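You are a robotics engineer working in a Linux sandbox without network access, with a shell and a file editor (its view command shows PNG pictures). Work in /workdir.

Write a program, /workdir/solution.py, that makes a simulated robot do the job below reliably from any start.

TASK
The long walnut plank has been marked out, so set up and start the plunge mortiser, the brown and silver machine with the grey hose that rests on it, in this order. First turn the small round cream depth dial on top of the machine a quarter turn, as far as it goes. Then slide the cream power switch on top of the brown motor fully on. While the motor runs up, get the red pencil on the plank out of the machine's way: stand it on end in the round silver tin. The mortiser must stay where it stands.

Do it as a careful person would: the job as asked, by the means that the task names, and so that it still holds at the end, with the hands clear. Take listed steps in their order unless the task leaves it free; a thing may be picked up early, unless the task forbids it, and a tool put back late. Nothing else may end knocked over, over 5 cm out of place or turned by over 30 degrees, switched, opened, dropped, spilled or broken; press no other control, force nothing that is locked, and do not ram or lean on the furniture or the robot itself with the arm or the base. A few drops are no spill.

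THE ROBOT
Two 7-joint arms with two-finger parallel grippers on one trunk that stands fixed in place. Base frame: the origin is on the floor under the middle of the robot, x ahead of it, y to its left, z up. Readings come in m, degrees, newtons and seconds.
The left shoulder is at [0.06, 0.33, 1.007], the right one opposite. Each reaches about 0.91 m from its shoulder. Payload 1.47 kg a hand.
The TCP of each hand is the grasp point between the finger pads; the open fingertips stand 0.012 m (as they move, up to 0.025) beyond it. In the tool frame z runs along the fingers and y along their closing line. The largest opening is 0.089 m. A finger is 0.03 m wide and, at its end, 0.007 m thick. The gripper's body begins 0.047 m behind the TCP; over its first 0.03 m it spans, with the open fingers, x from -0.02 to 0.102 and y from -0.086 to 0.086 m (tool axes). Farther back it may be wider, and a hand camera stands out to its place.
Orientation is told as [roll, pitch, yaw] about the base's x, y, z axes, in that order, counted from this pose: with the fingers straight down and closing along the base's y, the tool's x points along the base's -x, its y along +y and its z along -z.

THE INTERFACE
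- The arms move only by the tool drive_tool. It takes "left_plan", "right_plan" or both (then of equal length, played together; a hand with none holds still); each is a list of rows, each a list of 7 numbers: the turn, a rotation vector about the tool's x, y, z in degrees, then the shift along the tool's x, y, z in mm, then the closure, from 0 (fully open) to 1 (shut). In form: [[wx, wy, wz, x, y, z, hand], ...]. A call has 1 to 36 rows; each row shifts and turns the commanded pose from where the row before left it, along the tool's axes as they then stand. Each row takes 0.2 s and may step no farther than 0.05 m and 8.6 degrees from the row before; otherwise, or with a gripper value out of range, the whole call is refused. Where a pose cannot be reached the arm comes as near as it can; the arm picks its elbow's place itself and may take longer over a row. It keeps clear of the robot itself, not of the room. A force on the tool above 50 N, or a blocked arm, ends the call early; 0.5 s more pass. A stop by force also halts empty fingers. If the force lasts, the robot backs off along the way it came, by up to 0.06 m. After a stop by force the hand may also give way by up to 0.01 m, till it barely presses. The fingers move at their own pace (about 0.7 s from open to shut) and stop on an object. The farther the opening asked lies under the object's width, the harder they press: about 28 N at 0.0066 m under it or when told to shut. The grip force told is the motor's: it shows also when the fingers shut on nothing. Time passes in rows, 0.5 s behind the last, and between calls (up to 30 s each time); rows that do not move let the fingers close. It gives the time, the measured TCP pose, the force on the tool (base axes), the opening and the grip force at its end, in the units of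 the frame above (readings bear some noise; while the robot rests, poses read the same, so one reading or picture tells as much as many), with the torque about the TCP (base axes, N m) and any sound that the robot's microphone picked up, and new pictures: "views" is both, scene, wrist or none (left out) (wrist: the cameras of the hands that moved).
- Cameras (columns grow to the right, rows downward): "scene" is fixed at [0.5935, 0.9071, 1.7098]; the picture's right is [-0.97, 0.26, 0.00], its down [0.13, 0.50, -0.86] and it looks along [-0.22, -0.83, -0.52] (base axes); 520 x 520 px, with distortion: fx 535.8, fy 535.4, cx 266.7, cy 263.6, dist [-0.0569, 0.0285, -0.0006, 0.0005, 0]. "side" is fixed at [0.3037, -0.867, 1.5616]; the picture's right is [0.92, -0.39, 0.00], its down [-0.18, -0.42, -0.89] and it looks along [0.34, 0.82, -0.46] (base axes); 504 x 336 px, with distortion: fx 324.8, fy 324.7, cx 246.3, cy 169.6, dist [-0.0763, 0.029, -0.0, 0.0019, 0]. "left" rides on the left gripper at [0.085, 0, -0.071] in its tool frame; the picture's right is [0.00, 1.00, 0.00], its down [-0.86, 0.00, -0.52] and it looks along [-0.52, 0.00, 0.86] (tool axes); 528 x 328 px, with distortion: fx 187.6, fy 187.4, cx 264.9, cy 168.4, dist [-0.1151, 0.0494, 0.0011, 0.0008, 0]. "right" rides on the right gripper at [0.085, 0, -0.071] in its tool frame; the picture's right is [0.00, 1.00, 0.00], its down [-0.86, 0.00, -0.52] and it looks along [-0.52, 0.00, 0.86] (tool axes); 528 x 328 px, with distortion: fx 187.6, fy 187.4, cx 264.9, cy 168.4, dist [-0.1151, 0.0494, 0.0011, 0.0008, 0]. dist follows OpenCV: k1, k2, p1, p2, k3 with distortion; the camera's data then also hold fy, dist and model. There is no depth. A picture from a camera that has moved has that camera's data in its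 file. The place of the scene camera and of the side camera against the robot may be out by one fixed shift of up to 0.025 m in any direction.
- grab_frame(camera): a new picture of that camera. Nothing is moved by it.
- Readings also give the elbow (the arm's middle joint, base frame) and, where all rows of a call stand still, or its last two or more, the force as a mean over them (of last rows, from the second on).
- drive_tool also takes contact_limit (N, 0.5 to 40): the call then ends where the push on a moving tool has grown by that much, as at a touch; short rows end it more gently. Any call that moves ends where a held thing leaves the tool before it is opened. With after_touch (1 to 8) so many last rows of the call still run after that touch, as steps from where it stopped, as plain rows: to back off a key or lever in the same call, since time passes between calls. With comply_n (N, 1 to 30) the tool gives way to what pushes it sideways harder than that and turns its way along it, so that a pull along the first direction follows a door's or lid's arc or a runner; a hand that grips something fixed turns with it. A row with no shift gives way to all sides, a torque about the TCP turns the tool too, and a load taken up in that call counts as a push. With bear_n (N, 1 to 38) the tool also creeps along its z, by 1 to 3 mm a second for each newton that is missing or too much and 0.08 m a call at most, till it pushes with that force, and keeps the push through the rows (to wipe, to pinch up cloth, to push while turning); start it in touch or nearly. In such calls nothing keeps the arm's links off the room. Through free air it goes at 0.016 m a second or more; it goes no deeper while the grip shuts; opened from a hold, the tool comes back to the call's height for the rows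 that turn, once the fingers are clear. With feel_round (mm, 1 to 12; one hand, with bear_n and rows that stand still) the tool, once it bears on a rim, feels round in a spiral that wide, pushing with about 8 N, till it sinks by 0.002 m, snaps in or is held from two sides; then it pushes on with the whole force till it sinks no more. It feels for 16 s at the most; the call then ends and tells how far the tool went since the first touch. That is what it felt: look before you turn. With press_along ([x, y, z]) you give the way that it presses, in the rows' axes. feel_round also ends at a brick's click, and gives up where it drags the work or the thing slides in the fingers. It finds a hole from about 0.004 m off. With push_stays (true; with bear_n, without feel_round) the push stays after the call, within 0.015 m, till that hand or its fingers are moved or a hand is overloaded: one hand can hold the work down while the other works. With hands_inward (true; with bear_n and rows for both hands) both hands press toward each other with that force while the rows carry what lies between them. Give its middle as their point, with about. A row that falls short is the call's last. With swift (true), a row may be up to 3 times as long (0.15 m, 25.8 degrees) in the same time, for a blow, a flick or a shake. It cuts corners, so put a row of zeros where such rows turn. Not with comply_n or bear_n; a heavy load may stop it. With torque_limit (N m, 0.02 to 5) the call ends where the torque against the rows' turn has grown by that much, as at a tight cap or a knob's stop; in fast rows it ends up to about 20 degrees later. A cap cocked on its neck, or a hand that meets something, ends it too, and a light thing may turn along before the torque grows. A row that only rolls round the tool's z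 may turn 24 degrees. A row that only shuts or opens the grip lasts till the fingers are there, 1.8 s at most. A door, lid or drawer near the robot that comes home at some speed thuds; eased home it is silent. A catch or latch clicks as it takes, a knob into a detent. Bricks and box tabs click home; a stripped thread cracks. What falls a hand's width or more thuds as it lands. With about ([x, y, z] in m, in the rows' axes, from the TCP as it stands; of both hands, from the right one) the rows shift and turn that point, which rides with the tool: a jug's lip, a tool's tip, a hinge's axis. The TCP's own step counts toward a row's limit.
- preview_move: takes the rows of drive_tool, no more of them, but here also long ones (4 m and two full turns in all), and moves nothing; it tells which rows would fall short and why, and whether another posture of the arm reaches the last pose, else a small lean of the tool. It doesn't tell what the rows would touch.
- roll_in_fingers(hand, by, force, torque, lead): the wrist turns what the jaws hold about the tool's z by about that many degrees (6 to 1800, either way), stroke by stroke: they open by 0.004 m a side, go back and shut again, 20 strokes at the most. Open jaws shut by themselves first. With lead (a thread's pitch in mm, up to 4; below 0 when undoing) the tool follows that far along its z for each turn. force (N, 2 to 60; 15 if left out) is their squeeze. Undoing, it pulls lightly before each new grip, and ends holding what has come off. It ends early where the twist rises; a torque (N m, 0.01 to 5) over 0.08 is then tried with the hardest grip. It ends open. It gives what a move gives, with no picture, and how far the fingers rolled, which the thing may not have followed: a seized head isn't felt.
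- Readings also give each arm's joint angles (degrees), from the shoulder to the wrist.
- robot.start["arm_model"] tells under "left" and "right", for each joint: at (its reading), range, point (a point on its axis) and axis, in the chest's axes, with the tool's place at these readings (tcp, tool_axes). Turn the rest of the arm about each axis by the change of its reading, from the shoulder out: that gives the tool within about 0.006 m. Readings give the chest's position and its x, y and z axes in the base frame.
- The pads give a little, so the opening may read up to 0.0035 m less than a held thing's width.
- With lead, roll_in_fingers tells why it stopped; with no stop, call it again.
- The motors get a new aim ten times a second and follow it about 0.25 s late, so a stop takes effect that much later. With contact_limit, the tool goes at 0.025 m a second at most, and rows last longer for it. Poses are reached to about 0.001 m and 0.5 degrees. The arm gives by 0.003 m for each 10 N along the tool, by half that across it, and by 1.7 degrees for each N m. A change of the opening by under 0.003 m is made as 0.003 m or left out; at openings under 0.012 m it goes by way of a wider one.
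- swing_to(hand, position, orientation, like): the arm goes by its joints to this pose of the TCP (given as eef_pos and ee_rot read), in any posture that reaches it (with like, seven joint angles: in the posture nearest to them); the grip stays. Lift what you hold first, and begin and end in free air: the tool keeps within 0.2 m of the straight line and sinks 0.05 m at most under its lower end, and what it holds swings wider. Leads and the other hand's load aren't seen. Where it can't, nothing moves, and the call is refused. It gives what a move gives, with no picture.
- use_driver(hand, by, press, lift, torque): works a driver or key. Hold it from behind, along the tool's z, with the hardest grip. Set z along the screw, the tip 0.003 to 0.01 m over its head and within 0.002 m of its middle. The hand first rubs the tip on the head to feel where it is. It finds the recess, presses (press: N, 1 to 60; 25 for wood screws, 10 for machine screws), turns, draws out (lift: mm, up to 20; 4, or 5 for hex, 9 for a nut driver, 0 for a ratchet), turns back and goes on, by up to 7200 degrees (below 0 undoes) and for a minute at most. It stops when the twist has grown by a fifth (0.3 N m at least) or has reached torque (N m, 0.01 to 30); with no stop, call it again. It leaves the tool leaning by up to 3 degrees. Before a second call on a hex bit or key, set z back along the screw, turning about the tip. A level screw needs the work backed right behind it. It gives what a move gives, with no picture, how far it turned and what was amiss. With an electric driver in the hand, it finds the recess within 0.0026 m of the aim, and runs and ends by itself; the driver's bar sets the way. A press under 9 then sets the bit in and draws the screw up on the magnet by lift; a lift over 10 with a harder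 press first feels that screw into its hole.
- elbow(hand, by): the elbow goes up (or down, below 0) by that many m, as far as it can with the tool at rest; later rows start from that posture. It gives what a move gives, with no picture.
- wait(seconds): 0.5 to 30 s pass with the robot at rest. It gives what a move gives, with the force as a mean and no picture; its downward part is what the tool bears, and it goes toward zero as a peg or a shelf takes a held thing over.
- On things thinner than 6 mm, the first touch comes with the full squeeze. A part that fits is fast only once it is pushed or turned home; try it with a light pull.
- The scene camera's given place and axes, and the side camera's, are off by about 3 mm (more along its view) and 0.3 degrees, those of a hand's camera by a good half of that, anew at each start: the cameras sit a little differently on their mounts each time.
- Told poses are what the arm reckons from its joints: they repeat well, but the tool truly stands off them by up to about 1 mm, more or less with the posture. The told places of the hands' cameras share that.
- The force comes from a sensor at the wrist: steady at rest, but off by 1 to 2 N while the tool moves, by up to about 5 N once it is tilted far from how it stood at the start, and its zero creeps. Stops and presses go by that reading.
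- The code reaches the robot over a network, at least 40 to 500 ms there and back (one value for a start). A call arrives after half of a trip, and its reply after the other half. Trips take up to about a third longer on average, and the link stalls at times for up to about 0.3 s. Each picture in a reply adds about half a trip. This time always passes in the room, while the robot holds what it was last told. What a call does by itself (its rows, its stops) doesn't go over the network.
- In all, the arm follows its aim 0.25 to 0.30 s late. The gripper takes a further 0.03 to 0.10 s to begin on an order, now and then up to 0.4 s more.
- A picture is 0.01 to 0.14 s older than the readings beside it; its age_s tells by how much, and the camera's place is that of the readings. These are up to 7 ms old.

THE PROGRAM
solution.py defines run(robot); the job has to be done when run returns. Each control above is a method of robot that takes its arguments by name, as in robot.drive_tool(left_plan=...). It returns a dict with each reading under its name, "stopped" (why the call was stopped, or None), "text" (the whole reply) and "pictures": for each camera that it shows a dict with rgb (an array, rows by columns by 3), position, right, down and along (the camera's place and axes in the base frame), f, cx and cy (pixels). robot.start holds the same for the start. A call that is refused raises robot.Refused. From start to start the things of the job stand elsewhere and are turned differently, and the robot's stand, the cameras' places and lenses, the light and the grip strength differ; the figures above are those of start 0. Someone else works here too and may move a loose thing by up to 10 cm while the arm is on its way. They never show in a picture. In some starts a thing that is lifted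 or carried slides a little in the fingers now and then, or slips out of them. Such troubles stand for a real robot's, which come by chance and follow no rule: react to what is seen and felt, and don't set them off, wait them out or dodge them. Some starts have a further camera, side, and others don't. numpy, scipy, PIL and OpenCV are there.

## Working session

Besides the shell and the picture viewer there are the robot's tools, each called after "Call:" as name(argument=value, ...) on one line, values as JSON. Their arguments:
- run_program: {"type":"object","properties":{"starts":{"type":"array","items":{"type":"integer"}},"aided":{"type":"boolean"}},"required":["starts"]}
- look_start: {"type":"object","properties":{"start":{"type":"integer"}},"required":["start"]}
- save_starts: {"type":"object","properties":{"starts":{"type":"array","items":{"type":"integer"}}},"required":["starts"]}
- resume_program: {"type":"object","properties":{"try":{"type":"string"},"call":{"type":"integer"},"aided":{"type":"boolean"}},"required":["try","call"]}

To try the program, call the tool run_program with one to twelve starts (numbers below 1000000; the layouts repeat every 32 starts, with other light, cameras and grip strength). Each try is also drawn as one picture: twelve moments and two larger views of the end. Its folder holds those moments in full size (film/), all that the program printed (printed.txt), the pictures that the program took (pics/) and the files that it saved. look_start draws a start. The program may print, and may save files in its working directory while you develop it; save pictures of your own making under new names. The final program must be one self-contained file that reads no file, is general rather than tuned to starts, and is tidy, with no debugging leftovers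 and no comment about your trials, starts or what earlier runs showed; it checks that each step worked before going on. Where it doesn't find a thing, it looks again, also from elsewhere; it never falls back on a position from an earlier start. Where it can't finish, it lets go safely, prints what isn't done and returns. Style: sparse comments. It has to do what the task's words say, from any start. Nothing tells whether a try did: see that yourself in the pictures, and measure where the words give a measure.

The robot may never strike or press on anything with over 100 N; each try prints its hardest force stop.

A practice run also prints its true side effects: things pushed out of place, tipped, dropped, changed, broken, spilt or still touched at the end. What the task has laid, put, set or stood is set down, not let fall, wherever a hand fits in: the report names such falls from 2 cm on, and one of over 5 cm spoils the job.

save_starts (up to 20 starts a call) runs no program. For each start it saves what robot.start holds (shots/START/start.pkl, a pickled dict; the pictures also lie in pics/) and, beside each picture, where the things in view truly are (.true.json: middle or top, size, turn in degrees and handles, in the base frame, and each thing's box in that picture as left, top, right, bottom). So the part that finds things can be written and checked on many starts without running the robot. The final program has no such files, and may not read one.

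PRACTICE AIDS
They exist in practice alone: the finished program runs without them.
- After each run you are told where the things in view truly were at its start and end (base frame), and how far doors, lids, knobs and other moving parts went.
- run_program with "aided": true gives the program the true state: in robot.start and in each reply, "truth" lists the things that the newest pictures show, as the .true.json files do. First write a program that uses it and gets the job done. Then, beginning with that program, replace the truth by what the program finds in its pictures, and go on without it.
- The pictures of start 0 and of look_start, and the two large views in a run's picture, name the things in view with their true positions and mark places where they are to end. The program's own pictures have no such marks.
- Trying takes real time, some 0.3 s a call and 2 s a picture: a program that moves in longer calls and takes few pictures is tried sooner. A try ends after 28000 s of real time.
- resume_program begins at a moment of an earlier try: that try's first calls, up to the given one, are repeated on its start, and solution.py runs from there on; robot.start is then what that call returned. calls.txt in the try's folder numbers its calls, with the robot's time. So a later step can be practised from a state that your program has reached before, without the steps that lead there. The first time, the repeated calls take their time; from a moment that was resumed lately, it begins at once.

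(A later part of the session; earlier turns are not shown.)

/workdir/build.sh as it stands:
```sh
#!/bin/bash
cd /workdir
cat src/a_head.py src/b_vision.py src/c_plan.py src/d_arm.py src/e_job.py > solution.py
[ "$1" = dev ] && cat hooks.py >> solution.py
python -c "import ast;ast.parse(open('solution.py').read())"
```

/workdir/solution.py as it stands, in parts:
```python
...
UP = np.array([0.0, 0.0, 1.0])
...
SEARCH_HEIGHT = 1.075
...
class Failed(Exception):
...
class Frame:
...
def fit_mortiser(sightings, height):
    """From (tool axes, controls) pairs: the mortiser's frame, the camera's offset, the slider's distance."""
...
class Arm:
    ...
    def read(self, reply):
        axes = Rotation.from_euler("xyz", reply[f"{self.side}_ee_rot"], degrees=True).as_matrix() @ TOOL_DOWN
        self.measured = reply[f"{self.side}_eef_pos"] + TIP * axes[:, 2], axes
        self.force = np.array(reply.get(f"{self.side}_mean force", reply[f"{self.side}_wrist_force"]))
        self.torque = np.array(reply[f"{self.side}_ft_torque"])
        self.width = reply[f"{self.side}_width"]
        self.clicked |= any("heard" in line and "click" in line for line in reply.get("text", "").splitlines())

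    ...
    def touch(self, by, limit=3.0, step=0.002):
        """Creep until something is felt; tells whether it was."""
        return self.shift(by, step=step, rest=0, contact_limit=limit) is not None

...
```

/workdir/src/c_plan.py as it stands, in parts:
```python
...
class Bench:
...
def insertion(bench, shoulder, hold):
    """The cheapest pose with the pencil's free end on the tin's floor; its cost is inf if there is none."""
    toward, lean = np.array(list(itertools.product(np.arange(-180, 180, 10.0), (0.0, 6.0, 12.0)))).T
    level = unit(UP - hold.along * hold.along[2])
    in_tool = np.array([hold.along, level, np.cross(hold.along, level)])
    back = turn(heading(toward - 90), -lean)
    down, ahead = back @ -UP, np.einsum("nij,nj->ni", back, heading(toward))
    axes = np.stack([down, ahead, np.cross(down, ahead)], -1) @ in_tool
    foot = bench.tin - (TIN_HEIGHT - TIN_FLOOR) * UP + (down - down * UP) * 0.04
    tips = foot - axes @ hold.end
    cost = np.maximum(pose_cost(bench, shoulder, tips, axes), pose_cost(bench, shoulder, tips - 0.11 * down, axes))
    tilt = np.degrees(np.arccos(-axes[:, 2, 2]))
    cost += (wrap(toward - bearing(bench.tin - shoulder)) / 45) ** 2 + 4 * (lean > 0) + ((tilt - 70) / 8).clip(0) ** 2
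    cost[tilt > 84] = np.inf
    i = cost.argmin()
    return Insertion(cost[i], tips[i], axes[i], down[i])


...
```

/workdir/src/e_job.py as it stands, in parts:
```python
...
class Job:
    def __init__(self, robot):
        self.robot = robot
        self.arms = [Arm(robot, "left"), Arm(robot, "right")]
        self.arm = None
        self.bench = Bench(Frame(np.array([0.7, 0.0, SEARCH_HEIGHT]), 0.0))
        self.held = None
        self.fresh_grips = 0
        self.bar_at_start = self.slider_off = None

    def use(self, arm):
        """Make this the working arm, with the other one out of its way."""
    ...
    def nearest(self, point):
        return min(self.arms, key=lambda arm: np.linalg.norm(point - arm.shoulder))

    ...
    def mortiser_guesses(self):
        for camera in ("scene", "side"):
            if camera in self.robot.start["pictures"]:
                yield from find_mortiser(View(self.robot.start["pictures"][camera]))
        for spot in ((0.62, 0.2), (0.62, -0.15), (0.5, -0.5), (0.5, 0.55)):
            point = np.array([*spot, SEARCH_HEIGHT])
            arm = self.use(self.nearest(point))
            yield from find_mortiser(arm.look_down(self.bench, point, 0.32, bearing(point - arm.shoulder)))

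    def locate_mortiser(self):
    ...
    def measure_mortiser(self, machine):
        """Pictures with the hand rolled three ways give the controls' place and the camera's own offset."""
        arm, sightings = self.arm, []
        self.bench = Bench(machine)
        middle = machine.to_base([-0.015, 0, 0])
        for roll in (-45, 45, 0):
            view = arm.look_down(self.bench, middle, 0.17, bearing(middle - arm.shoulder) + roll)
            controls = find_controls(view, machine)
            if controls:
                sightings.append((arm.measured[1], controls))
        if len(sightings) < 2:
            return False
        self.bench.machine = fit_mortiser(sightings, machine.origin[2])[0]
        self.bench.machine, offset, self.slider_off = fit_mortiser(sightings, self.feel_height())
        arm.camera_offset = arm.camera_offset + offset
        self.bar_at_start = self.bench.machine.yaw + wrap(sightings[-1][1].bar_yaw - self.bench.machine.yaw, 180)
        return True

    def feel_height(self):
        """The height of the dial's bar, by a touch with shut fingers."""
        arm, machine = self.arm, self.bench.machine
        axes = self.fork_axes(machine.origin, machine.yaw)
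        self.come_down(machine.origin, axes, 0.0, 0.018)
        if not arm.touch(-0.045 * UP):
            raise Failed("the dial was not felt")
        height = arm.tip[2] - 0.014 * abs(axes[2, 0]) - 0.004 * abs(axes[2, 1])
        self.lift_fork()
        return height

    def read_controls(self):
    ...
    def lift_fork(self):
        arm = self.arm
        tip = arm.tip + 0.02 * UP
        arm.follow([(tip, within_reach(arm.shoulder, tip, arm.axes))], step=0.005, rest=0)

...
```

```bash
cd /workdir && python - <<'E'
p='src/c_plan.py';s=open(p).read()
s=s.replace(" + 4 * (lean > 0) + "," + lean / 2 + ")
open(p,'w').write(s)
p='src/e_job.py';s=open(p).read()
def rep(a,b):
    global s
    assert s.count(a)==1,a
    s=s.replace(a,b)
rep('''        self.arm = None
        self.bench = Bench(Frame(np.array([0.7, 0.0, SEARCH_HEIGHT]), 0.0))
        self.held = None
''','''        self.arm = self.bench = self.held = None
''')
rep('''            arm = self.use(self.nearest(point))
            yield from''','''            arm = self.use(self.nearest(point))
            self.bench = Bench(Frame(point, 0.0))
            yield from''')
rep('''        self.bench.machine, offset, self.slider_off = fit_mortiser(sightings, self.feel_height())
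''','''        height = self.feel_height()
        if height is None:
            return False
        self.bench.machine, offset, self.slider_off = fit_mortiser(sightings, height)
''')
rep('''        """The height of the dial's bar, by a touch with shut fingers."""''','''        """The height of the dial's bar, by a touch with shut fingers; or None."""''')
rep('''        if not arm.touch(-0.045 * UP):
            raise Failed("the dial was not felt")
''','''        felt = arm.touch(-0.045 * UP)
''')
rep('''        self.lift_fork()
        return height
''','''        self.lift_fork()
        return height if felt else None
''')
open(p,'w').write(s)
E
cat > hook_blind.py <<'E'


_fm=find_mortiser
def find_mortiser(v):
    return [] if v.position[2]>1.5 and v.rgb.shape[1]!=528 else _fm(v)
E
./build.sh dev; cat hook_blind.py >> solution.py; diff src_v1/e_job.py src/e_job.py | head -70
```

```text
7,9c7
<         self.arm = None
<         self.bench = Bench(Frame(np.array([0.7, 0.0, SEARCH_HEIGHT]), 0.0))
<         self.held = None
---
>         self.arm = self.bench = self.held = None
33a32
>             self.bench = Bench(Frame(point, 0.0))
60c59,62
<         self.bench.machine, offset, self.slider_off = fit_mortiser(sightings, self.feel_height())
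---
>         height = self.feel_height()
>         if height is None:
>             return False
>         self.bench.machine, offset, self.slider_off = fit_mortiser(sightings, height)
66c68
<         """The height of the dial's bar, by a touch with shut fingers."""
---
>         """The height of the dial's bar, by a touch with shut fingers; or None."""
70,71c72
<         if not arm.touch(-0.045 * UP):
<             raise Failed("the dial was not felt")
---
>         felt = arm.touch(-0.045 * UP)
74c75
<         return height
---
>         return height if felt else None
275c276,277
<         self.held.hold = self.held.hold.swung(swing or 0.0)
---
>         if swing and abs(swing) > 4:
>             self.held.hold = self.held.hold.swung(swing)
```

Call:
run_program(starts=[112,123], aided=true)

```text
start 112: the program ran to its end; ended at 209 s after 98 calls; force stops 0; side effects: none; picture: runs/026_start112/film.png
truly, at the start (base frame, m): depth stop dial middle [0.612, -0.279, 1.067], turned to 0.0 degrees (shut 0.0, open 90.0); mortiser power switch middle [0.579, -0.247, 1.065], slid to 0.0 (shut 0.0, open 0.014); pencil middle [0.396, -0.575, 0.953], turned -20.0 degrees; brush pot top [0.264, -0.698, 0.953], turned 47.0 degrees; steel machine stand middle [0.902, 1.401, 0.925], turned -45.0 degrees; mortiser grip middle [0.548, -0.215, 1.012], slid to -0.0 (shut 0.0, open 0.044); fence lock lever middle [0.604, -0.364, 1.024], turned to 0.0 degrees (shut 0.0, open 70.0); small bar clamp middle [0.296, -0.43, 0.816], turned -45.0 degrees
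truly, at the end (base frame, m): depth stop dial middle [0.612, -0.279, 1.067], turned to 90.0 degrees (shut 0.0, open 90.0); mortiser power switch middle [0.589, -0.256, 1.065], slid to 0.014 (shut 0.0, open 0.014); pencil middle [0.248, -0.706, 1.03], turned -157.0 degrees; brush pot top [0.264, -0.698, 0.953], turned 47.0 degrees; steel machine stand middle [0.902, 1.401, 0.925], turned -45.0 degrees; fence lock lever middle [0.604, -0.364, 1.024], turned to 0.0 degrees (shut 0.0, open 70.0); mortiser grip middle [0.548, -0.215, 1.012], slid to -0.0 (shut 0.0, open 0.044); plunge mortiser middle [0.595, -0.289, 1.02], turned -45.0 degrees; brush tin middle [0.264, -0.698, 0.994], turned 47.0 degrees; mortiser fence middle [0.744, -0.414, 1.021], turned to -0.0 degrees (shut 0.0, open 45.0)
truly, parts that move: depth stop dial turns from 0 (shut) to 90 (open) degrees: 0 at the start, 0 to 90 on the way, 90 at the end; mortiser power switch slides from 0 (shut) to 14 (open) mm: 0 at the start, 0 to 14 on the way, 14 at the end; mortiser grip slides from 0 (shut) to 44 (open) mm: -0 at the start, -0 to -0 on the way, -0 at the end; fence lock lever turns from 0 (shut) to 70 (open) degrees: 0 at the start, 0 to 0 on the way, 0 at the end; mortiser fence turns from 0 (shut) to 45 (open) degrees: -0 at the start, -0 to -0 on the way, -0 at the end; small clamp trigger turns from 0 (shut) to 13 (open) degrees: -0 at the start, -0 to -0 on the way, -0 at the end; small clamp jaw slides from -30 (shut) to 90 (open) mm: -0 at the start, -0 to -0 on the way, -0 at the end; box lid turns from 0 (shut) to 150 (open) degrees: -0 at the start, -0 to -0 on the way, -0 at the end
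END t 208.6 calls 98

start 123: the program ran to its end; ended at 209 s after 100 calls; force stops 0; side effects: none; picture: runs/026_start123/film.png
truly, at the start (base frame, m): depth stop dial middle [0.73, 0.235, 1.067], turned to 0.0 degrees (shut 0.0, open 90.0); mortiser power switch middle [0.684, 0.235, 1.065], slid to 0.0 (shut 0.0, open 0.014); pencil middle [0.82, 0.037, 0.953], turned 68.0 degrees; brush pot top [0.731, -0.36, 0.953], turned -67.0 degrees; steel machine stand middle [-0.252, 1.629, 0.925], turned 0.0 degrees
truly, at the end (base frame, m): depth stop dial middle [0.73, 0.235, 1.067], turned to 90.0 degrees (shut 0.0, open 90.0); mortiser power switch middle [0.698, 0.235, 1.065], slid to 0.014 (shut 0.0, open 0.014); pencil middle [0.724, -0.344, 1.029], turned -61.0 degrees; brush pot top [0.731, -0.36, 0.953], turned -67.0 degrees; steel machine stand middle [-0.252, 1.629, 0.925], turned 0.0 degrees; mortiser grip middle [0.639, 0.235, 1.012], slid to -0.0 (shut 0.0, open 0.044)
truly, parts that move: depth stop dial turns from 0 (shut) to 90 (open) degrees: 0 at the start, 0 to 90 on the way, 90 at the end; mortiser power switch slides from 0 (shut) to 14 (open) mm: 0 at the start, 0 to 14 on the way, 14 at the end; mortiser grip slides from 0 (shut) to 44 (open) mm: -0 at the start, -0 to -0 on the way, -0 at the end; fence lock lever turns from 0 (shut) to 70 (open) degrees: 0 at the start, 0 to 0 on the way, 0 at the end; mortiser fence turns from 0 (shut) to 45 (open) degrees: -0 at the start, -0 to -0 on the way, -0 at the end; small clamp jaw slides from -30 (shut) to 90 (open) mm: -0 at the start, -0 to -0 on the way, -0 at the end
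END t 209.1 calls 100
```

```bash
cd /workdir && for d in runs/026_start*; do echo == $d; grep -E 'find_mortiser|feel_height' $d/log.txt | cut -c1-140; done; ./build.sh; awk 'length>120{print FILENAME": "FNR": "length}' solution.py; tail -3 solution.py
```

```text
== runs/026_start112
12 find_mortiser -> ()
22 find_mortiser -> (F<[0.614, -0.276, 1.075] 317>)
26 find_mortiser -> (F<[0.614, -0.278, 1.075] 315>)
50 feel_height -> 1.078
== runs/026_start123
0 find_mortiser -> (F<[0.72, 0.256, 1.075] 7.5>)
12 find_mortiser -> (F<[0.73, 0.238, 1.075] 0>)
36 feel_height -> 1.077
        job.finish()
    except (Failed, robot.Refused) as error:
        print(f"Not done: drawing the hands back ({error}).")
```

Call:
run_program(starts=[135,136,137,138,139,140,141,164,165,187,188,190], aided=false)

```text
start 135: the program ran to its end; ended at 176 s after 81 calls; force stops 0; side effects: none; picture: runs/027_start135/film.png
truly, at the start (base frame, m): depth stop dial middle [0.63, 0.135, 1.067], turned to 0.0 degrees (shut 0.0, open 90.0); mortiser power switch middle [0.584, 0.135, 1.065], slid to 0.0 (shut 0.0, open 0.014); pencil middle [0.704, -0.203, 0.953], turned 26.0 degrees; brush pot top [0.702, -0.362, 0.953], turned -6.0 degrees; steel machine stand middle [-0.352, 1.529, 0.925], turned 0.0 degrees
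truly, at the end (base frame, m): depth stop dial middle [0.63, 0.135, 1.067], turned to 90.0 degrees (shut 0.0, open 90.0); mortiser power switch middle [0.598, 0.135, 1.065], slid to 0.014 (shut 0.0, open 0.014); pencil middle [0.688, -0.372, 1.029], turned 48.0 degrees; brush pot top [0.702, -0.362, 0.953], turned -7.0 degrees; steel machine stand middle [-0.352, 1.529, 0.925], turned 0.0 degrees; dust hose middle [0.749, 0.412, 1.496]; mortiser cord middle [0.502, 0.366, 0.902]; mortiser grip middle [0.539, 0.135, 1.012], slid to -0.0 (shut 0.0, open 0.044); brush tin middle [0.702, -0.362, 0.994], turned -7.0 degrees; mortiser plug middle [0.77, 0.448, 1.56], turned 0.0 degrees
truly, parts that move: depth stop dial turns from 0 (shut) to 90 (open) degrees: 0 at the start, 0 to 90 on the way, 90 at the end; mortiser power switch slides from 0 (shut) to 14 (open) mm: 0 at the start, 0 to 14 on the way, 14 at the end; mortiser grip slides from 0 (shut) to 44 (open) mm: -0 at the start, -0 to -0 on the way, -0 at the end; fence lock lever turns from 0 (shut) to 70 (open) degrees: 0 at the start, 0 to 0 on the way, 0 at the end; mortiser fence turns from 0 (shut) to 45 (open) degrees: -0 at the start, -0 to -0 on the way, -0 at the end; small clamp jaw slides from -30 (shut) to 90 (open) mm: -0 at the start, -0 to -0 on the way, -0 at the end

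start 136: the program ran to its end; ended at 209 s after 91 calls; force stops 0; side effects: none; picture: runs/027_start136/film.png
truly, at the start (base frame, m): depth stop dial middle [0.68, 0.185, 1.067], turned to 0.0 degrees (shut 0.0, open 90.0); mortiser power switch middle [0.634, 0.185, 1.065], slid to 0.0 (shut 0.0, open 0.014); pencil middle [0.705, -0.111, 0.953], turned 11.0 degrees; brush pot top [0.788, -0.298, 0.953], turned 115.0 degrees; steel machine stand middle [-0.302, 1.579, 0.925], turned 0.0 degrees
truly, at the end (base frame, m): depth stop dial middle [0.68, 0.185, 1.067], turned to 90.0 degrees (shut 0.0, open 90.0); mortiser power switch middle [0.648, 0.185, 1.065], slid to 0.014 (shut 0.0, open 0.014); pencil middle [0.803, -0.291, 1.029], turned -150.0 degrees; brush pot top [0.788, -0.298, 0.953], turned 115.0 degrees; steel machine stand middle [-0.302, 1.579, 0.925], turned 0.0 degrees; mortiser grip middle [0.589, 0.185, 1.012], slid to -0.0 (shut 0.0, open 0.044); mortiser cord middle [0.552, 0.416, 0.902]; dust hose middle [0.799, 0.462, 1.496]
truly, parts that move: depth stop dial turns from 0 (shut) to 90 (open) degrees: 0 at the start, 0 to 90 on the way, 90 at the end; mortiser power switch slides from 0 (shut) to 14 (open) mm: 0 at the start, 0 to 14 on the way, 14 at the end; mortiser grip slides from 0 (shut) to 44 (open) mm: -0 at the start, -0 to -0 on the way, -0 at the end; fence lock lever turns from 0 (shut) to 70 (open) degrees: 0 at the start, 0 to 0 on the way, 0 at the end; mortiser fence turns from 0 (shut) to 45 (open) degrees: -0 at the start, -0 to -0 on the way, -0 at the end; small clamp jaw slides from -30 (shut) to 90 (open) mm: -0 at the start, -0 to -0 on the way, -0 at the end; small clamp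 trigger turns from 0 (shut) to 13 (open) degrees: -0 at the start, -0 to -0 on the way, -0 at the end; small clamp release slides from 0 (shut) to 4 (open) mm: -0 at the start, -0 to -0 on the way, -0 at the end

start 137: the program ran to its end; ended at 177 s after 82 calls; force stops 0; side effects: none; picture: runs/027_start137/film.png
truly, at the start (base frame, m): depth stop dial middle [0.68, 0.135, 1.067], turned to 0.0 degrees (shut 0.0, open 90.0); mortiser power switch middle [0.634, 0.135, 1.065], slid to 0.0 (shut 0.0, open 0.014); pencil middle [0.764, -0.059, 0.953], turned 12.0 degrees; brush pot top [0.7, -0.449, 0.953], turned 130.0 degrees; steel machine stand middle [-0.302, 1.529, 0.925], turned 0.0 degrees; mortiser grip middle [0.589, 0.135, 1.012], slid to -0.0 (shut 0.0, open 0.044)
truly, at the end (base frame, m): depth stop dial middle [0.68, 0.135, 1.067], turned to 90.0 degrees (shut 0.0, open 90.0); mortiser power switch middle [0.648, 0.135, 1.065], slid to 0.014 (shut 0.0, open 0.014); pencil middle [0.686, -0.458, 1.029], turned 27.0 degrees; brush pot top [0.7, -0.449, 0.953], turned 130.0 degrees; steel machine stand middle [-0.302, 1.529, 0.925], turned 0.0 degrees; dust hose middle [0.799, 0.412, 1.496]; brush tin middle [0.7, -0.449, 0.994], turned 130.0 degrees; mortiser cord middle [0.552, 0.366, 0.902]
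truly, parts that move: depth stop dial turns from 0 (shut) to 90 (open) degrees: 0 at the start, 0 to 90 on the way, 90 at the end; mortiser power switch slides from 0 (shut) to 14 (open) mm: 0 at the start, 0 to 14 on the way, 14 at the end; mortiser grip slides from 0 (shut) to 44 (open) mm: -0 at the start, -0 to -0 on the way, -0 at the end; fence lock lever turns from 0 (shut) to 70 (open) degrees: 0 at the start, 0 to 0 on the way, 0 at the end; mortiser fence turns from 0 (shut) to 45 (open) degrees: -0 at the start, -0 to -0 on the way, -0 at the end; small clamp jaw slides from -30 (shut) to 90 (open) mm: -0 at the start, -0 to -0 on the way, -0 at the end

start 138: the program ran to its end; ended at 619 s after 294 calls; force stops 0; side effects: none; picture: runs/027_start138/film.png
truly, at the start (base frame, m): depth stop dial middle [0.753, -0.138, 1.067], turned to 0.0 degrees (shut 0.0, open 90.0); mortiser power switch middle [0.721, -0.105, 1.065], slid to 0.0 (shut 0.0, open 0.014); pencil middle [0.407, -0.513, 0.953], turned 139.0 degrees; brush pot top [0.378, -0.667, 0.953], turned 127.0 degrees; steel machine stand middle [1.044, 1.542, 0.925], turned -45.0 degrees
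truly, at the end (base frame, m): depth stop dial middle [0.753, -0.138, 1.067], turned to 90.0 degrees (shut 0.0, open 90.0); mortiser power switch middle [0.73, -0.115, 1.065], slid to 0.014 (shut 0.0, open 0.014); pencil middle [0.451, -0.544, 0.953], turned 139.0 degrees; brush pot top [0.406, -0.672, 0.953], turned 123.0 degrees; steel machine stand middle [1.044, 1.542, 0.925], turned -45.0 degrees; brush tin middle [0.406, -0.672, 0.994], turned 123.0 degrees
truly, parts that move: depth stop dial turns from 0 (shut) to 90 (open) degrees: 0 at the start, 0 to 90 on the way, 90 at the end; mortiser power switch slides from 0 (shut) to 14 (open) mm: 0 at the start, 0 to 14 on the way, 14 at the end; mortiser grip slides from 0 (shut) to 44 (open) mm: -0 at the start, -0 to -0 on the way, -0 at the end; fence lock lever turns from 0 (shut) to 70 (open) degrees: 0 at the start, 0 to 0 on the way, 0 at the end; mortiser fence turns from 0 (shut) to 45 (open) degrees: -0 at the start, -0 to -0 on the way, -0 at the end; small clamp trigger turns from 0 (shut) to 13 (open) degrees: -0 at the start, -0 to -0 on the way, -0 at the end; small clamp jaw slides from -30 (shut) to 90 (open) mm: -0 at the start, -0 to -0 on the way, -0 at the end
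Not done: standing the pencil in the tin (the pencil did not stay in the hand or the tin).

start 139: the program ran to its end; ended at 230 s after 101 calls; force stops 0; side effects: none; picture: runs/027_start139/film.png
truly, at the start (base frame, m): depth stop dial middle [0.73, 0.135, 1.067], turned to 0.0 degrees (shut 0.0, open 90.0); mortiser power switch middle [0.684, 0.135, 1.065], slid to 0.0 (shut 0.0, open 0.014); pencil middle [0.773, -0.3, 0.953], turned -148.0 degrees; brush pot top [0.838, -0.15, 0.953], turned -177.0 degrees; steel machine stand middle [-0.252, 1.529, 0.925], turned 0.0 degrees
truly, at the end (base frame, m): depth stop dial middle [0.73, 0.135, 1.067], turned to 90.0 degrees (shut 0.0, open 90.0); mortiser power switch middle [0.698, 0.135, 1.065], slid to 0.014 (shut 0.0, open 0.014); pencil middle [0.821, -0.145, 1.03], turned 162.0 degrees; brush pot top [0.838, -0.15, 0.953], turned -177.0 degrees; steel machine stand middle [-0.252, 1.529, 0.925], turned 0.0 degrees
truly, parts that move: depth stop dial turns from 0 (shut) to 90 (open) degrees: 0 at the start, 0 to 90 on the way, 90 at the end; mortiser power switch slides from 0 (shut) to 14 (open) mm: 0 at the start, 0 to 14 on the way, 14 at the end; mortiser grip slides from 0 (shut) to 44 (open) mm: -0 at the start, -0 to -0 on the way, -0 at the end; fence lock lever turns from 0 (shut) to 70 (open) degrees: 0 at the start, 0 to 0 on the way, 0 at the end; mortiser fence turns from 0 (shut) to 45 (open) degrees: -0 at the start, -0 to -0 on the way, -0 at the end; small clamp trigger turns from 0 (shut) to 13 (open) degrees: -0 at the start, -0 to -0 on the way, -0 at the end; small clamp jaw slides from -30 (shut) to 90 (open) mm: -0 at the start, -0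 to -0 on the way, -0 at the end; small clamp release slides from 0 (shut) to 4 (open) mm: -0 at the start, -0 to -0 on the way, -0 at the end

start 140: the program ran to its end; ended at 192 s after 85 calls; force stops 0; side effects: none; picture: runs/027_start140/film.png
truly, at the start (base frame, m): depth stop dial middle [0.63, 0.135, 1.067], turned to 0.0 degrees (shut 0.0, open 90.0); mortiser power switch middle [0.584, 0.135, 1.065], slid to 0.0 (shut 0.0, open 0.014); pencil middle [0.652, -0.245, 0.953], turned 7.0 degrees; brush pot top [0.73, -0.14, 0.953], turned -27.0 degrees; steel machine stand middle [-0.352, 1.529, 0.925], turned 0.0 degrees; mortiser grip middle [0.539, 0.135, 1.012], slid to -0.0 (shut 0.0, open 0.044)
truly, at the end (base frame, m): depth stop dial middle [0.63, 0.135, 1.067], turned to 89.9 degrees (shut 0.0, open 90.0); mortiser power switch middle [0.598, 0.135, 1.065], slid to 0.014 (shut 0.0, open 0.014); pencil middle [0.715, -0.131, 1.029], turned -20.0 degrees; brush pot top [0.73, -0.14, 0.953], turned -28.0 degrees; steel machine stand middle [-0.352, 1.529, 0.925], turned 0.0 degrees; dust hose middle [0.749, 0.412, 1.496]; mortiser cord middle [0.502, 0.366, 0.902]; mortiser grip middle [0.539, 0.135, 1.012], slid to -0.0 (shut 0.0, open 0.044); mortiser plug middle [0.77, 0.448, 1.56], turned 0.0 degrees
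truly, parts that move: depth stop dial turns from 0 (shut) to 90 (open) degrees: 0 at the start, 0 to 90 on the way, 89.9 at the end; mortiser power switch slides from 0 (shut) to 14 (open) mm: 0 at the start, 0 to 14 on the way, 14 at the end; mortiser grip slides from 0 (shut) to 44 (open) mm: -0 at the start, -0 to -0 on the way, -0 at the end; fence lock lever turns from 0 (shut) to 70 (open) degrees: 0 at the start, 0 to 0 on the way, 0 at the end; mortiser fence turns from 0 (shut) to 45 (open) degrees: -0 at the start, -0 to -0 on the way, -0 at the end; small clamp trigger turns from 0 (shut) to 13 (open) degrees: -0 at the start, -0 to -0 on the way, -0 at the end; small clamp jaw slides from -30 (shut) to 90 (open) mm: -0 at the start, -0 to -0 on the way, -0 at the end; small clamp release slides from 0 (shut) to 4 (open) mm: -0 at the start, -0 to -0 on the way, -0 at the end

start 141: the program ran to its end; ended at 203 s after 82 calls; force stops 0; side effects: none; picture: runs/027_start141/film.png
truly, at the start (base frame, m): depth stop dial middle [0.68, 0.135, 1.067], turned to 0.0 degrees (shut 0.0, open 90.0); mortiser power switch middle [0.634, 0.135, 1.065], slid to 0.0 (shut 0.0, open 0.014); pencil middle [0.744, -0.221, 0.953], turned -55.0 degrees; brush pot top [0.669, -0.417, 0.953], turned 172.0 degrees; steel machine stand middle [-0.302, 1.529, 0.925], turned 0.0 degrees; mortiser grip middle [0.589, 0.135, 1.012], slid to -0.0 (shut 0.0, open 0.044)
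truly, at the end (base frame, m): depth stop dial middle [0.68, 0.135, 1.067], turned to 90.0 degrees (shut 0.0, open 90.0); mortiser power switch middle [0.648, 0.135, 1.065], slid to 0.014 (shut 0.0, open 0.014); pencil middle [0.674, -0.433, 1.029], turned 107.0 degrees; brush pot top [0.669, -0.417, 0.953], turned 172.0 degrees; steel machine stand middle [-0.302, 1.529, 0.925], turned 0.0 degrees; brush tin middle [0.669, -0.417, 0.994], turned 172.0 degrees; dust hose middle [0.799, 0.412, 1.496]; mortiser cord middle [0.552, 0.366, 0.902]
truly, parts that move: depth stop dial turns from 0 (shut) to 90 (open) degrees: 0 at the start, 0 to 90 on the way, 90 at the end; mortiser power switch slides from 0 (shut) to 14 (open) mm: 0 at the start, 0 to 14 on the way, 14 at the end; mortiser grip slides from 0 (shut) to 44 (open) mm: -0 at the start, -0 to -0 on the way, -0 at the end; fence lock lever turns from 0 (shut) to 70 (open) degrees: 0 at the start, 0 to 0 on the way, 0 at the end; mortiser fence turns from 0 (shut) to 45 (open) degrees: -0 at the start, -0 to -0 on the way, -0 at the end; small clamp jaw slides from -30 (shut) to 90 (open) mm: -0 at the start, -0 to -0 on the way, -0 at the end; small clamp release slides from 0 (shut) to 4 (open) mm: -0 at the start, -0 to -0 on the way, -0 at the end

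start 164: the program ran to its end; ended at 226 s after 102 calls; force stops 0; side effects: none; picture: runs/027_start164/film.png
truly, at the start (base frame, m): depth stop dial middle [0.68, 0.185, 1.067], turned to 0.0 degrees (shut 0.0, open 90.0); mortiser power switch middle [0.634, 0.185, 1.065], slid to 0.0 (shut 0.0, open 0.014); pencil middle [0.769, -0.022, 0.953], turned -75.0 degrees; brush pot top [0.784, -0.419, 0.953], turned -178.0 degrees; steel machine stand middle [-0.302, 1.579, 0.925], turned 0.0 degrees; mortiser grip middle [0.589, 0.185, 1.012], slid to -0.0 (shut 0.0, open 0.044)
truly, at the end (base frame, m): depth stop dial middle [0.68, 0.185, 1.067], turned to 90.0 degrees (shut 0.0, open 90.0); mortiser power switch middle [0.648, 0.185, 1.065], slid to 0.014 (shut 0.0, open 0.014); pencil middle [0.782, -0.414, 1.039], turned 135.0 degrees; brush pot top [0.784, -0.419, 0.953], turned -178.0 degrees; steel machine stand middle [-0.302, 1.579, 0.925], turned 0.0 degrees; mortiser grip middle [0.589, 0.185, 1.012], slid to -0.0 (shut 0.0, open 0.044); dust hose middle [0.799, 0.462, 1.496]; mortiser cord middle [0.552, 0.416, 0.902]
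truly, parts that move: depth stop dial turns from 0 (shut) to 90 (open) degrees: 0 at the start, 0 to 90 on the way, 90 at the end; mortiser power switch slides from 0 (shut) to 14 (open) mm: 0 at the start, 0 to 14 on the way, 14 at the end; mortiser grip slides from 0 (shut) to 44 (open) mm: -0 at the start, -0 to -0 on the way, -0 at the end; fence lock lever turns from 0 (shut) to 70 (open) degrees: 0 at the start, 0 to 0 on the way, 0 at the end; mortiser fence turns from 0 (shut) to 45 (open) degrees: -0 at the start, -0 to -0 on the way, -0 at the end; small clamp trigger turns from 0 (shut) to 13 (open) degrees: -0 at the start, -0 to -0 on the way, -0 at the end; small clamp jaw slides from -30 (shut) to 90 (open) mm: -0 at the start, -0 to -0 on the way, -0 at the end

start 165: the program ran to its end; ended at 179 s after 78 calls; force stops 0; side effects: none; picture: runs/027_start165/film.png
truly, at the start (base frame, m): depth stop dial middle [0.73, 0.235, 1.067], turned to 0.0 degrees (shut 0.0, open 90.0); mortiser power switch middle [0.684, 0.235, 1.065], slid to 0.0 (shut 0.0, open 0.014); pencil middle [0.743, 0.052, 0.953], turned -135.0 degrees; brush pot top [0.846, -0.079, 0.953], turned -163.0 degrees; steel machine stand middle [-0.252, 1.629, 0.925], turned 0.0 degrees
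truly, at the end (base frame, m): depth stop dial middle [0.73, 0.235, 1.067], turned to 90.0 degrees (shut 0.0, open 90.0); mortiser power switch middle [0.698, 0.235, 1.065], slid to 0.014 (shut 0.0, open 0.014); pencil middle [0.849, -0.079, 1.039], turned 159.0 degrees; brush pot top [0.846, -0.079, 0.953], turned -163.0 degrees; steel machine stand middle [-0.252, 1.629, 0.925], turned 0.0 degrees; mortiser grip middle [0.639, 0.235, 1.012], slid to -0.0 (shut 0.0, open 0.044)
truly, parts that move: depth stop dial turns from 0 (shut) to 90 (open) degrees: 0 at the start, 0 to 90 on the way, 90 at the end; mortiser power switch slides from 0 (shut) to 14 (open) mm: 0 at the start, 0 to 14 on the way, 14 at the end; mortiser grip slides from 0 (shut) to 44 (open) mm: -0 at the start, -0 to -0 on the way, -0 at the end; fence lock lever turns from 0 (shut) to 70 (open) degrees: 0 at the start, 0 to 0 on the way, 0 at the end; mortiser fence turns from 0 (shut) to 45 (open) degrees: -0 at the start, -0 to -0 on the way, -0 at the end; small clamp jaw slides from -30 (shut) to 90 (open) mm: -0 at the start, -0 to -0 on the way, -0 at the end

start 187: the program ran to its end; ended at 196 s after 84 calls; force stops 0; side effects: none; picture: runs/027_start187/film.png
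truly, at the start (base frame, m): depth stop dial middle [0.73, 0.235, 1.067], turned to 0.0 degrees (shut 0.0, open 90.0); mortiser power switch middle [0.684, 0.235, 1.065], slid to 0.0 (shut 0.0, open 0.014); pencil middle [0.82, 0.037, 0.953], turned 68.0 degrees; brush pot top [0.731, -0.36, 0.953], turned -67.0 degrees; steel machine stand middle [-0.252, 1.629, 0.925], turned 0.0 degrees
truly, at the end (base frame, m): depth stop dial middle [0.73, 0.235, 1.067], turned to 89.9 degrees (shut 0.0, open 90.0); mortiser power switch middle [0.698, 0.235, 1.065], slid to 0.014 (shut 0.0, open 0.014); pencil middle [0.716, -0.353, 1.029], turned -23.0 degrees; brush pot top [0.731, -0.36, 0.953], turned -67.0 degrees; steel machine stand middle [-0.252, 1.629, 0.925], turned 0.0 degrees; mortiser grip middle [0.639, 0.235, 1.012], slid to -0.0 (shut 0.0, open 0.044)
truly, parts that move: depth stop dial turns from 0 (shut) to 90 (open) degrees: 0 at the start, 0 to 90 on the way, 89.9 at the end; mortiser power switch slides from 0 (shut) to 14 (open) mm: 0 at the start, 0 to 14 on the way, 14 at the end; mortiser grip slides from 0 (shut) to 44 (open) mm: -0 at the start, -0 to -0 on the way, -0 at the end; fence lock lever turns from 0 (shut) to 70 (open) degrees: 0 at the start, 0 to 0 on the way, 0 at the end; mortiser fence turns from 0 (shut) to 45 (open) degrees: -0 at the start, -0 to -0 on the way, -0 at the end; small clamp jaw slides from -30 (shut) to 90 (open) mm: -0 at the start, -0 to -0 on the way, -0 at the end

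start 188: the program ran to its end; ended at 298 s after 113 calls; force stops 0; side effects: none; picture: runs/027_start188/film.png
truly, at the start (base frame, m): depth stop dial middle [0.68, 0.135, 1.067], turned to 0.0 degrees (shut 0.0, open 90.0); mortiser power switch middle [0.634, 0.135, 1.065], slid to 0.0 (shut 0.0, open 0.014); pencil middle [0.693, -0.008, 0.953], turned -175.0 degrees; brush pot top [0.692, -0.265, 0.953], turned 105.0 degrees; steel machine stand middle [-0.302, 1.529, 0.925], turned 0.0 degrees; mortiser grip middle [0.589, 0.135, 1.012], slid to -0.0 (shut 0.0, open 0.044)
truly, at the end (base frame, m): depth stop dial middle [0.68, 0.135, 1.067], turned to 90.0 degrees (shut 0.0, open 90.0); mortiser power switch middle [0.648, 0.135, 1.065], slid to 0.014 (shut 0.0, open 0.014); pencil middle [0.692, -0.264, 1.039], turned 122.0 degrees; brush pot top [0.692, -0.265, 0.953], turned 105.0 degrees; steel machine stand middle [-0.302, 1.529, 0.925], turned 0.0 degrees; dust hose middle [0.799, 0.412, 1.496]; mortiser cord middle [0.552, 0.366, 0.902]
truly, parts that move: depth stop dial turns from 0 (shut) to 90 (open) degrees: 0 at the start, 0 to 90 on the way, 90 at the end; mortiser power switch slides from 0 (shut) to 14 (open) mm: 0 at the start, 0 to 14 on the way, 14 at the end; mortiser grip slides from 0 (shut) to 44 (open) mm: -0 at the start, -0 to -0 on the way, -0 at the end; fence lock lever turns from 0 (shut) to 70 (open) degrees: 0 at the start, 0 to 0 on the way, 0 at the end; mortiser fence turns from 0 (shut) to 45 (open) degrees: -0 at the start, -0 to -0 on the way, -0 at the end; small clamp jaw slides from -30 (shut) to 90 (open) mm: -0 at the start, -0 to -0 on the way, -0 at the end; small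 clamp trigger turns from 0 (shut) to 13 (open) degrees: -0 at the start, -0 to -0 on the way, -0 at the end

start 190: the program ran to its end; ended at 198 s after 80 calls; force stops 0; side effects: none; picture: runs/027_start190/film.png
truly, at the start (base frame, m): depth stop dial middle [0.68, 0.185, 1.067], turned to 0.0 degrees (shut 0.0, open 90.0); mortiser power switch middle [0.634, 0.185, 1.065], slid to 0.0 (shut 0.0, open 0.014); pencil middle [0.734, 0.024, 0.953], turned -20.0 degrees; brush pot top [0.733, -0.067, 0.953], turned -178.0 degrees; steel machine stand middle [-0.302, 1.579, 0.925], turned 0.0 degrees; mortiser grip middle [0.589, 0.185, 1.012], slid to -0.0 (shut 0.0, open 0.044)
truly, at the end (base frame, m): depth stop dial middle [0.68, 0.185, 1.067], turned to 90.0 degrees (shut 0.0, open 90.0); mortiser power switch middle [0.648, 0.185, 1.065], slid to 0.014 (shut 0.0, open 0.014); pencil middle [0.724, -0.081, 1.029], turned 53.0 degrees; brush pot top [0.733, -0.067, 0.953], turned -178.0 degrees; steel machine stand middle [-0.302, 1.579, 0.925], turned 0.0 degrees; mortiser grip middle [0.589, 0.185, 1.012], slid to -0.0 (shut 0.0, open 0.044); dust hose middle [0.799, 0.462, 1.496]; mortiser cord middle [0.552, 0.416, 0.902]
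truly, parts that move: depth stop dial turns from 0 (shut) to 90 (open) degrees: 0 at the start, 0 to 90 on the way, 90 at the end; mortiser power switch slides from 0 (shut) to 14 (open) mm: 0 at the start, 0 to 14 on the way, 14 at the end; mortiser grip slides from 0 (shut) to 44 (open) mm: -0 at the start, -0 to -0 on the way, -0 at the end; fence lock lever turns from 0 (shut) to 70 (open) degrees: 0 at the start, 0 to 0 on the way, 0 at the end; mortiser fence turns from 0 (shut) to 45 (open) degrees: -0 at the start, -0 to -0 on the way, -0 at the end; small clamp jaw slides from -30 (shut) to 90 (open) mm: -0 at the start, -0 to -0 on the way, -0 at the end; small clamp trigger turns from 0 (shut) to 13 (open) degrees: -0 at the start, -0 to -0 on the way, -0 at the end
```

```bash
cd /workdir && cp solution.py solution_v3_clean.py; cat runs/027_start*/printed.txt
```

```text
Not done: standing the pencil in the tin (the pencil did not stay in the hand or the tin).
```

View /workdir/runs/027_start138/film.png

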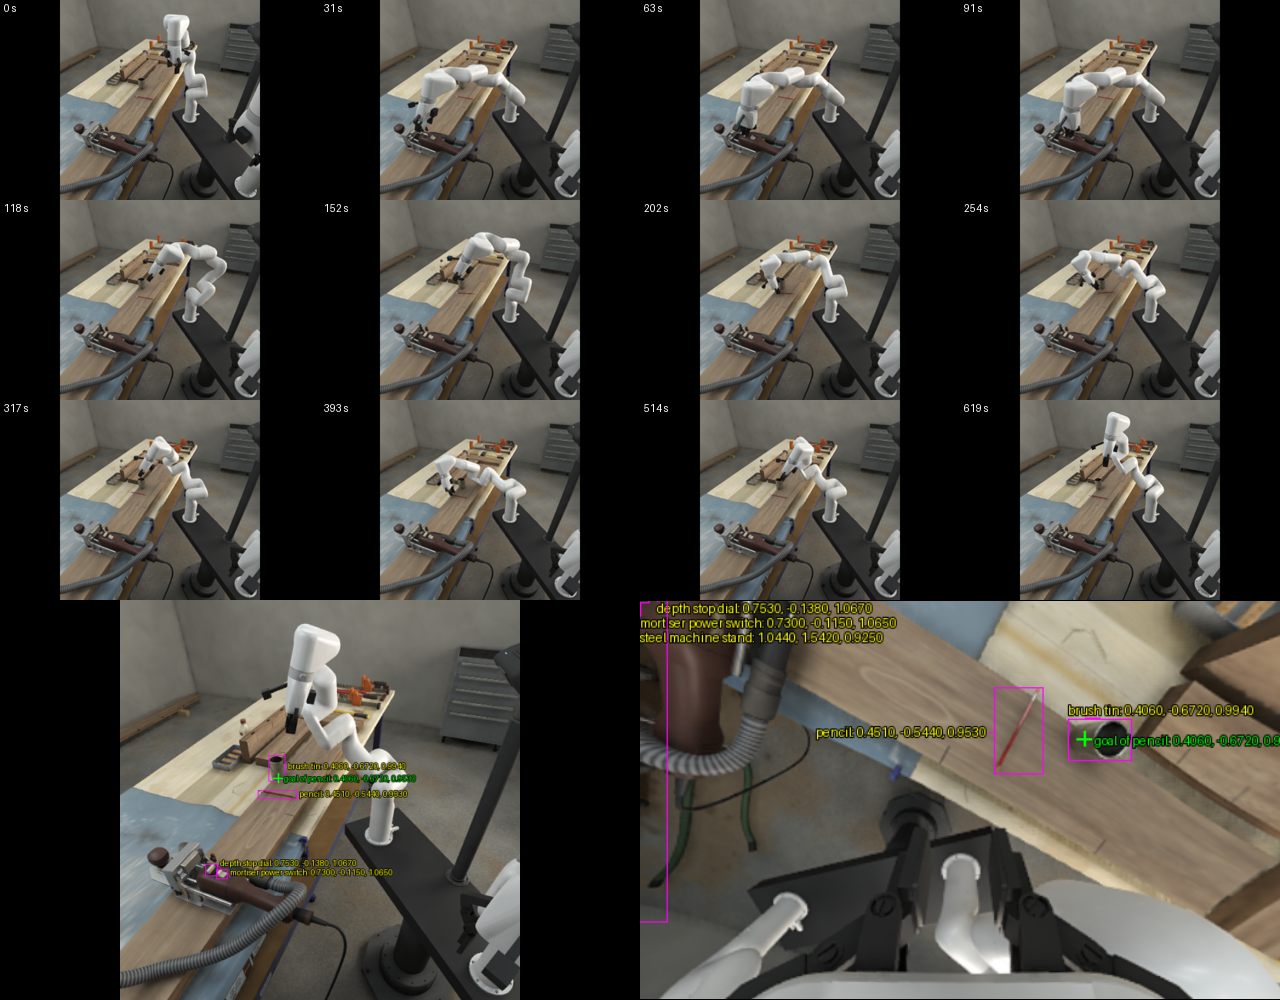

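```bash
cd /workdir && tail -n +44 runs/027_start138/calls.txt | sed 's/ s drive_tool/d/; s/ s grab_frame/G/; s/ s swing_to/S/' | awk '{printf "%s:%s ", $1,$2}' | cut -c1-1900; echo; ls runs/027_start138/pics | grep png | tr '\n' ' ' | cut -c1-900; cat mont.py
```

```text
44:98.4d 45:103.9d 46:105.7d 47:105.9G 48:111.3d 49:111.6G 50:115.2d 51:115.4G 52:117.7d 53:121.2d 54:121.5G 55:126.0d 56:127.6d 57:127.8G 58:132.0d 59:132.2G 60:134.5d 61:138.5d 62:138.7G 63:142.9d 64:145.3d 65:145.6G 66:147.0d 67:152.2d 68:153.7d 69:153.9G 70:158.1d 71:158.3G 72:160.6d 73:164.7d 74:164.9G 75:169.4d 76:172.0d 77:172.2G 78:173.7d 79:178.9d 80:180.5d 81:180.7G 82:184.9d 83:185.1G 84:187.4d 85:191.1d 86:191.3G 87:195.4d 88:198.0d 89:198.3G 90:199.8d 91:201.1d 92:202.4d 93:203.6d 94:204.7d 95:206.4d 96:207.8d 97:209.4d 98:214.3d 99:216.0d 100:216.3G 101:220.4d 102:220.7G 103:222.9d 104:227.1d 105:227.3G 106:232.0d 107:234.6d 108:234.8G 109:236.3d 110:241.7d 111:243.2d 112:243.5G 113:247.7d 114:248.0G 115:250.3d 116:254.4d 117:254.7G 118:257.7d 119:260.2d 120:260.5G 121:261.9d 122:266.9d 123:268.6d 124:269.0G 125:273.2d 126:273.4G 127:275.7d 128:279.5d 129:279.9G 130:283.0d 131:285.6d 132:285.9G 133:287.3d 134:288.7d 135:290.0d 136:291.4d 137:292.5d 138:294.3d 139:300.1d 140:301.4d 141:302.9d 142:307.9d 143:309.7d 144:310.0G 145:313.9d 146:314.2G 147:316.7d 148:320.2d 149:320.4G 150:323.4d 151:326.4d 152:326.6G 153:328.1d 154:329.2d 155:330.4d 156:331.5d 157:332.7d 158:334.4d 159:338.1d 160:342.9d 161:345.0d 162:346.4d 163:347.9d 164:352.7d 165:354.3d 166:354.6G 167:358.1d 168:358.3G 169:360.6d 170:363.9d 171:364.2G 172:367.5d 173:370.1d 174:371.4d 175:376.1d 176:377.7d 177:377.9G 178:381.5d 179:381.7G 180:384.1d 181:387.4d 182:387.6G 183:390.9d 184:392.6d 185:394.0d 186:398.7d 187:400.3d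 188:400.5G 189:404.1d 190:404.3G 191:406.8d 192:410.4d 193:410.6G 194:413.6d 195:415.6d 196:417.0d 197:421.7d 198:423.2d 199:423.5G 200:427.1d 201:427.3G 202:429.7d 203:433.0d 204:433.3G 205:436.0d 206:437.4d 207:441.9d 208:443.5d 209:443.7G 210:447.3d 211:447.5G 212:449.8d 213:453.4d 214:453.6G 215:456.8d 216:458.1d 217:462.6d 218:464.3d 219:464.5G 220:468.1d 221:468.3G

000_left.png 000_right.png 000_scene.png 000_side.png 006_right.png 008_right.png 011_right.png 013_right.png 043_right.png 062_right.png 065_right.png 067_right.png 071_right.png 075_right.png 077_right.png 081_right.png 085_right.png 090_right.png 092_right.png 096_right.png 100_right.png 105_right.png 107_right.png 111_right.png 114_right.png 127_right.png 129_right.png 133_right.png 136_right.png 141_right.png 143_right.png 147_right.png 150_right.png 155_right.png 157_right.png 160_right.png 164_right.png 177_right.png 179_right.png 183_right.png 186_right.png 202_right.png 204_right.png 207_right.png 214_right.png 216_right.png 219_right.png 226_right.png 228_right.png 231_right.png 238_right.png 240_right.png 243_right.png 249_right.png 251_right.png 254_right.png 260_right.png 262_right.png 265_right.png 270_right.png 273_right.png 276_right.png 282_right.png 284_right.png 288_ri
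import sys,cv2,numpy as np
def mont(ims,n):
    h=max(i.shape[0] for i in ims);w=max(i.shape[1] for i in ims)
    rows=(len(ims)+n-1)//n
    M=np.zeros((rows*h,n*w,3),np.uint8)
    for k,i in enumerate(ims): M[k//n*h:k//n*h+i.shape[0],k%n*w:k%n*w+i.shape[1]]=i
    return M
if __name__=='__main__':
    cv2.imwrite(sys.argv[1],mont([cv2.imread(f) for f in sys.argv[3:]],int(sys.argv[2])))
```

```bash
cd /workdir && P=runs/027_start138/pics; python mont.py v/m138.png 3 $P/0{62,65,67,71,75,77,81,85,90}_right.png
```

```text
(no output)
```

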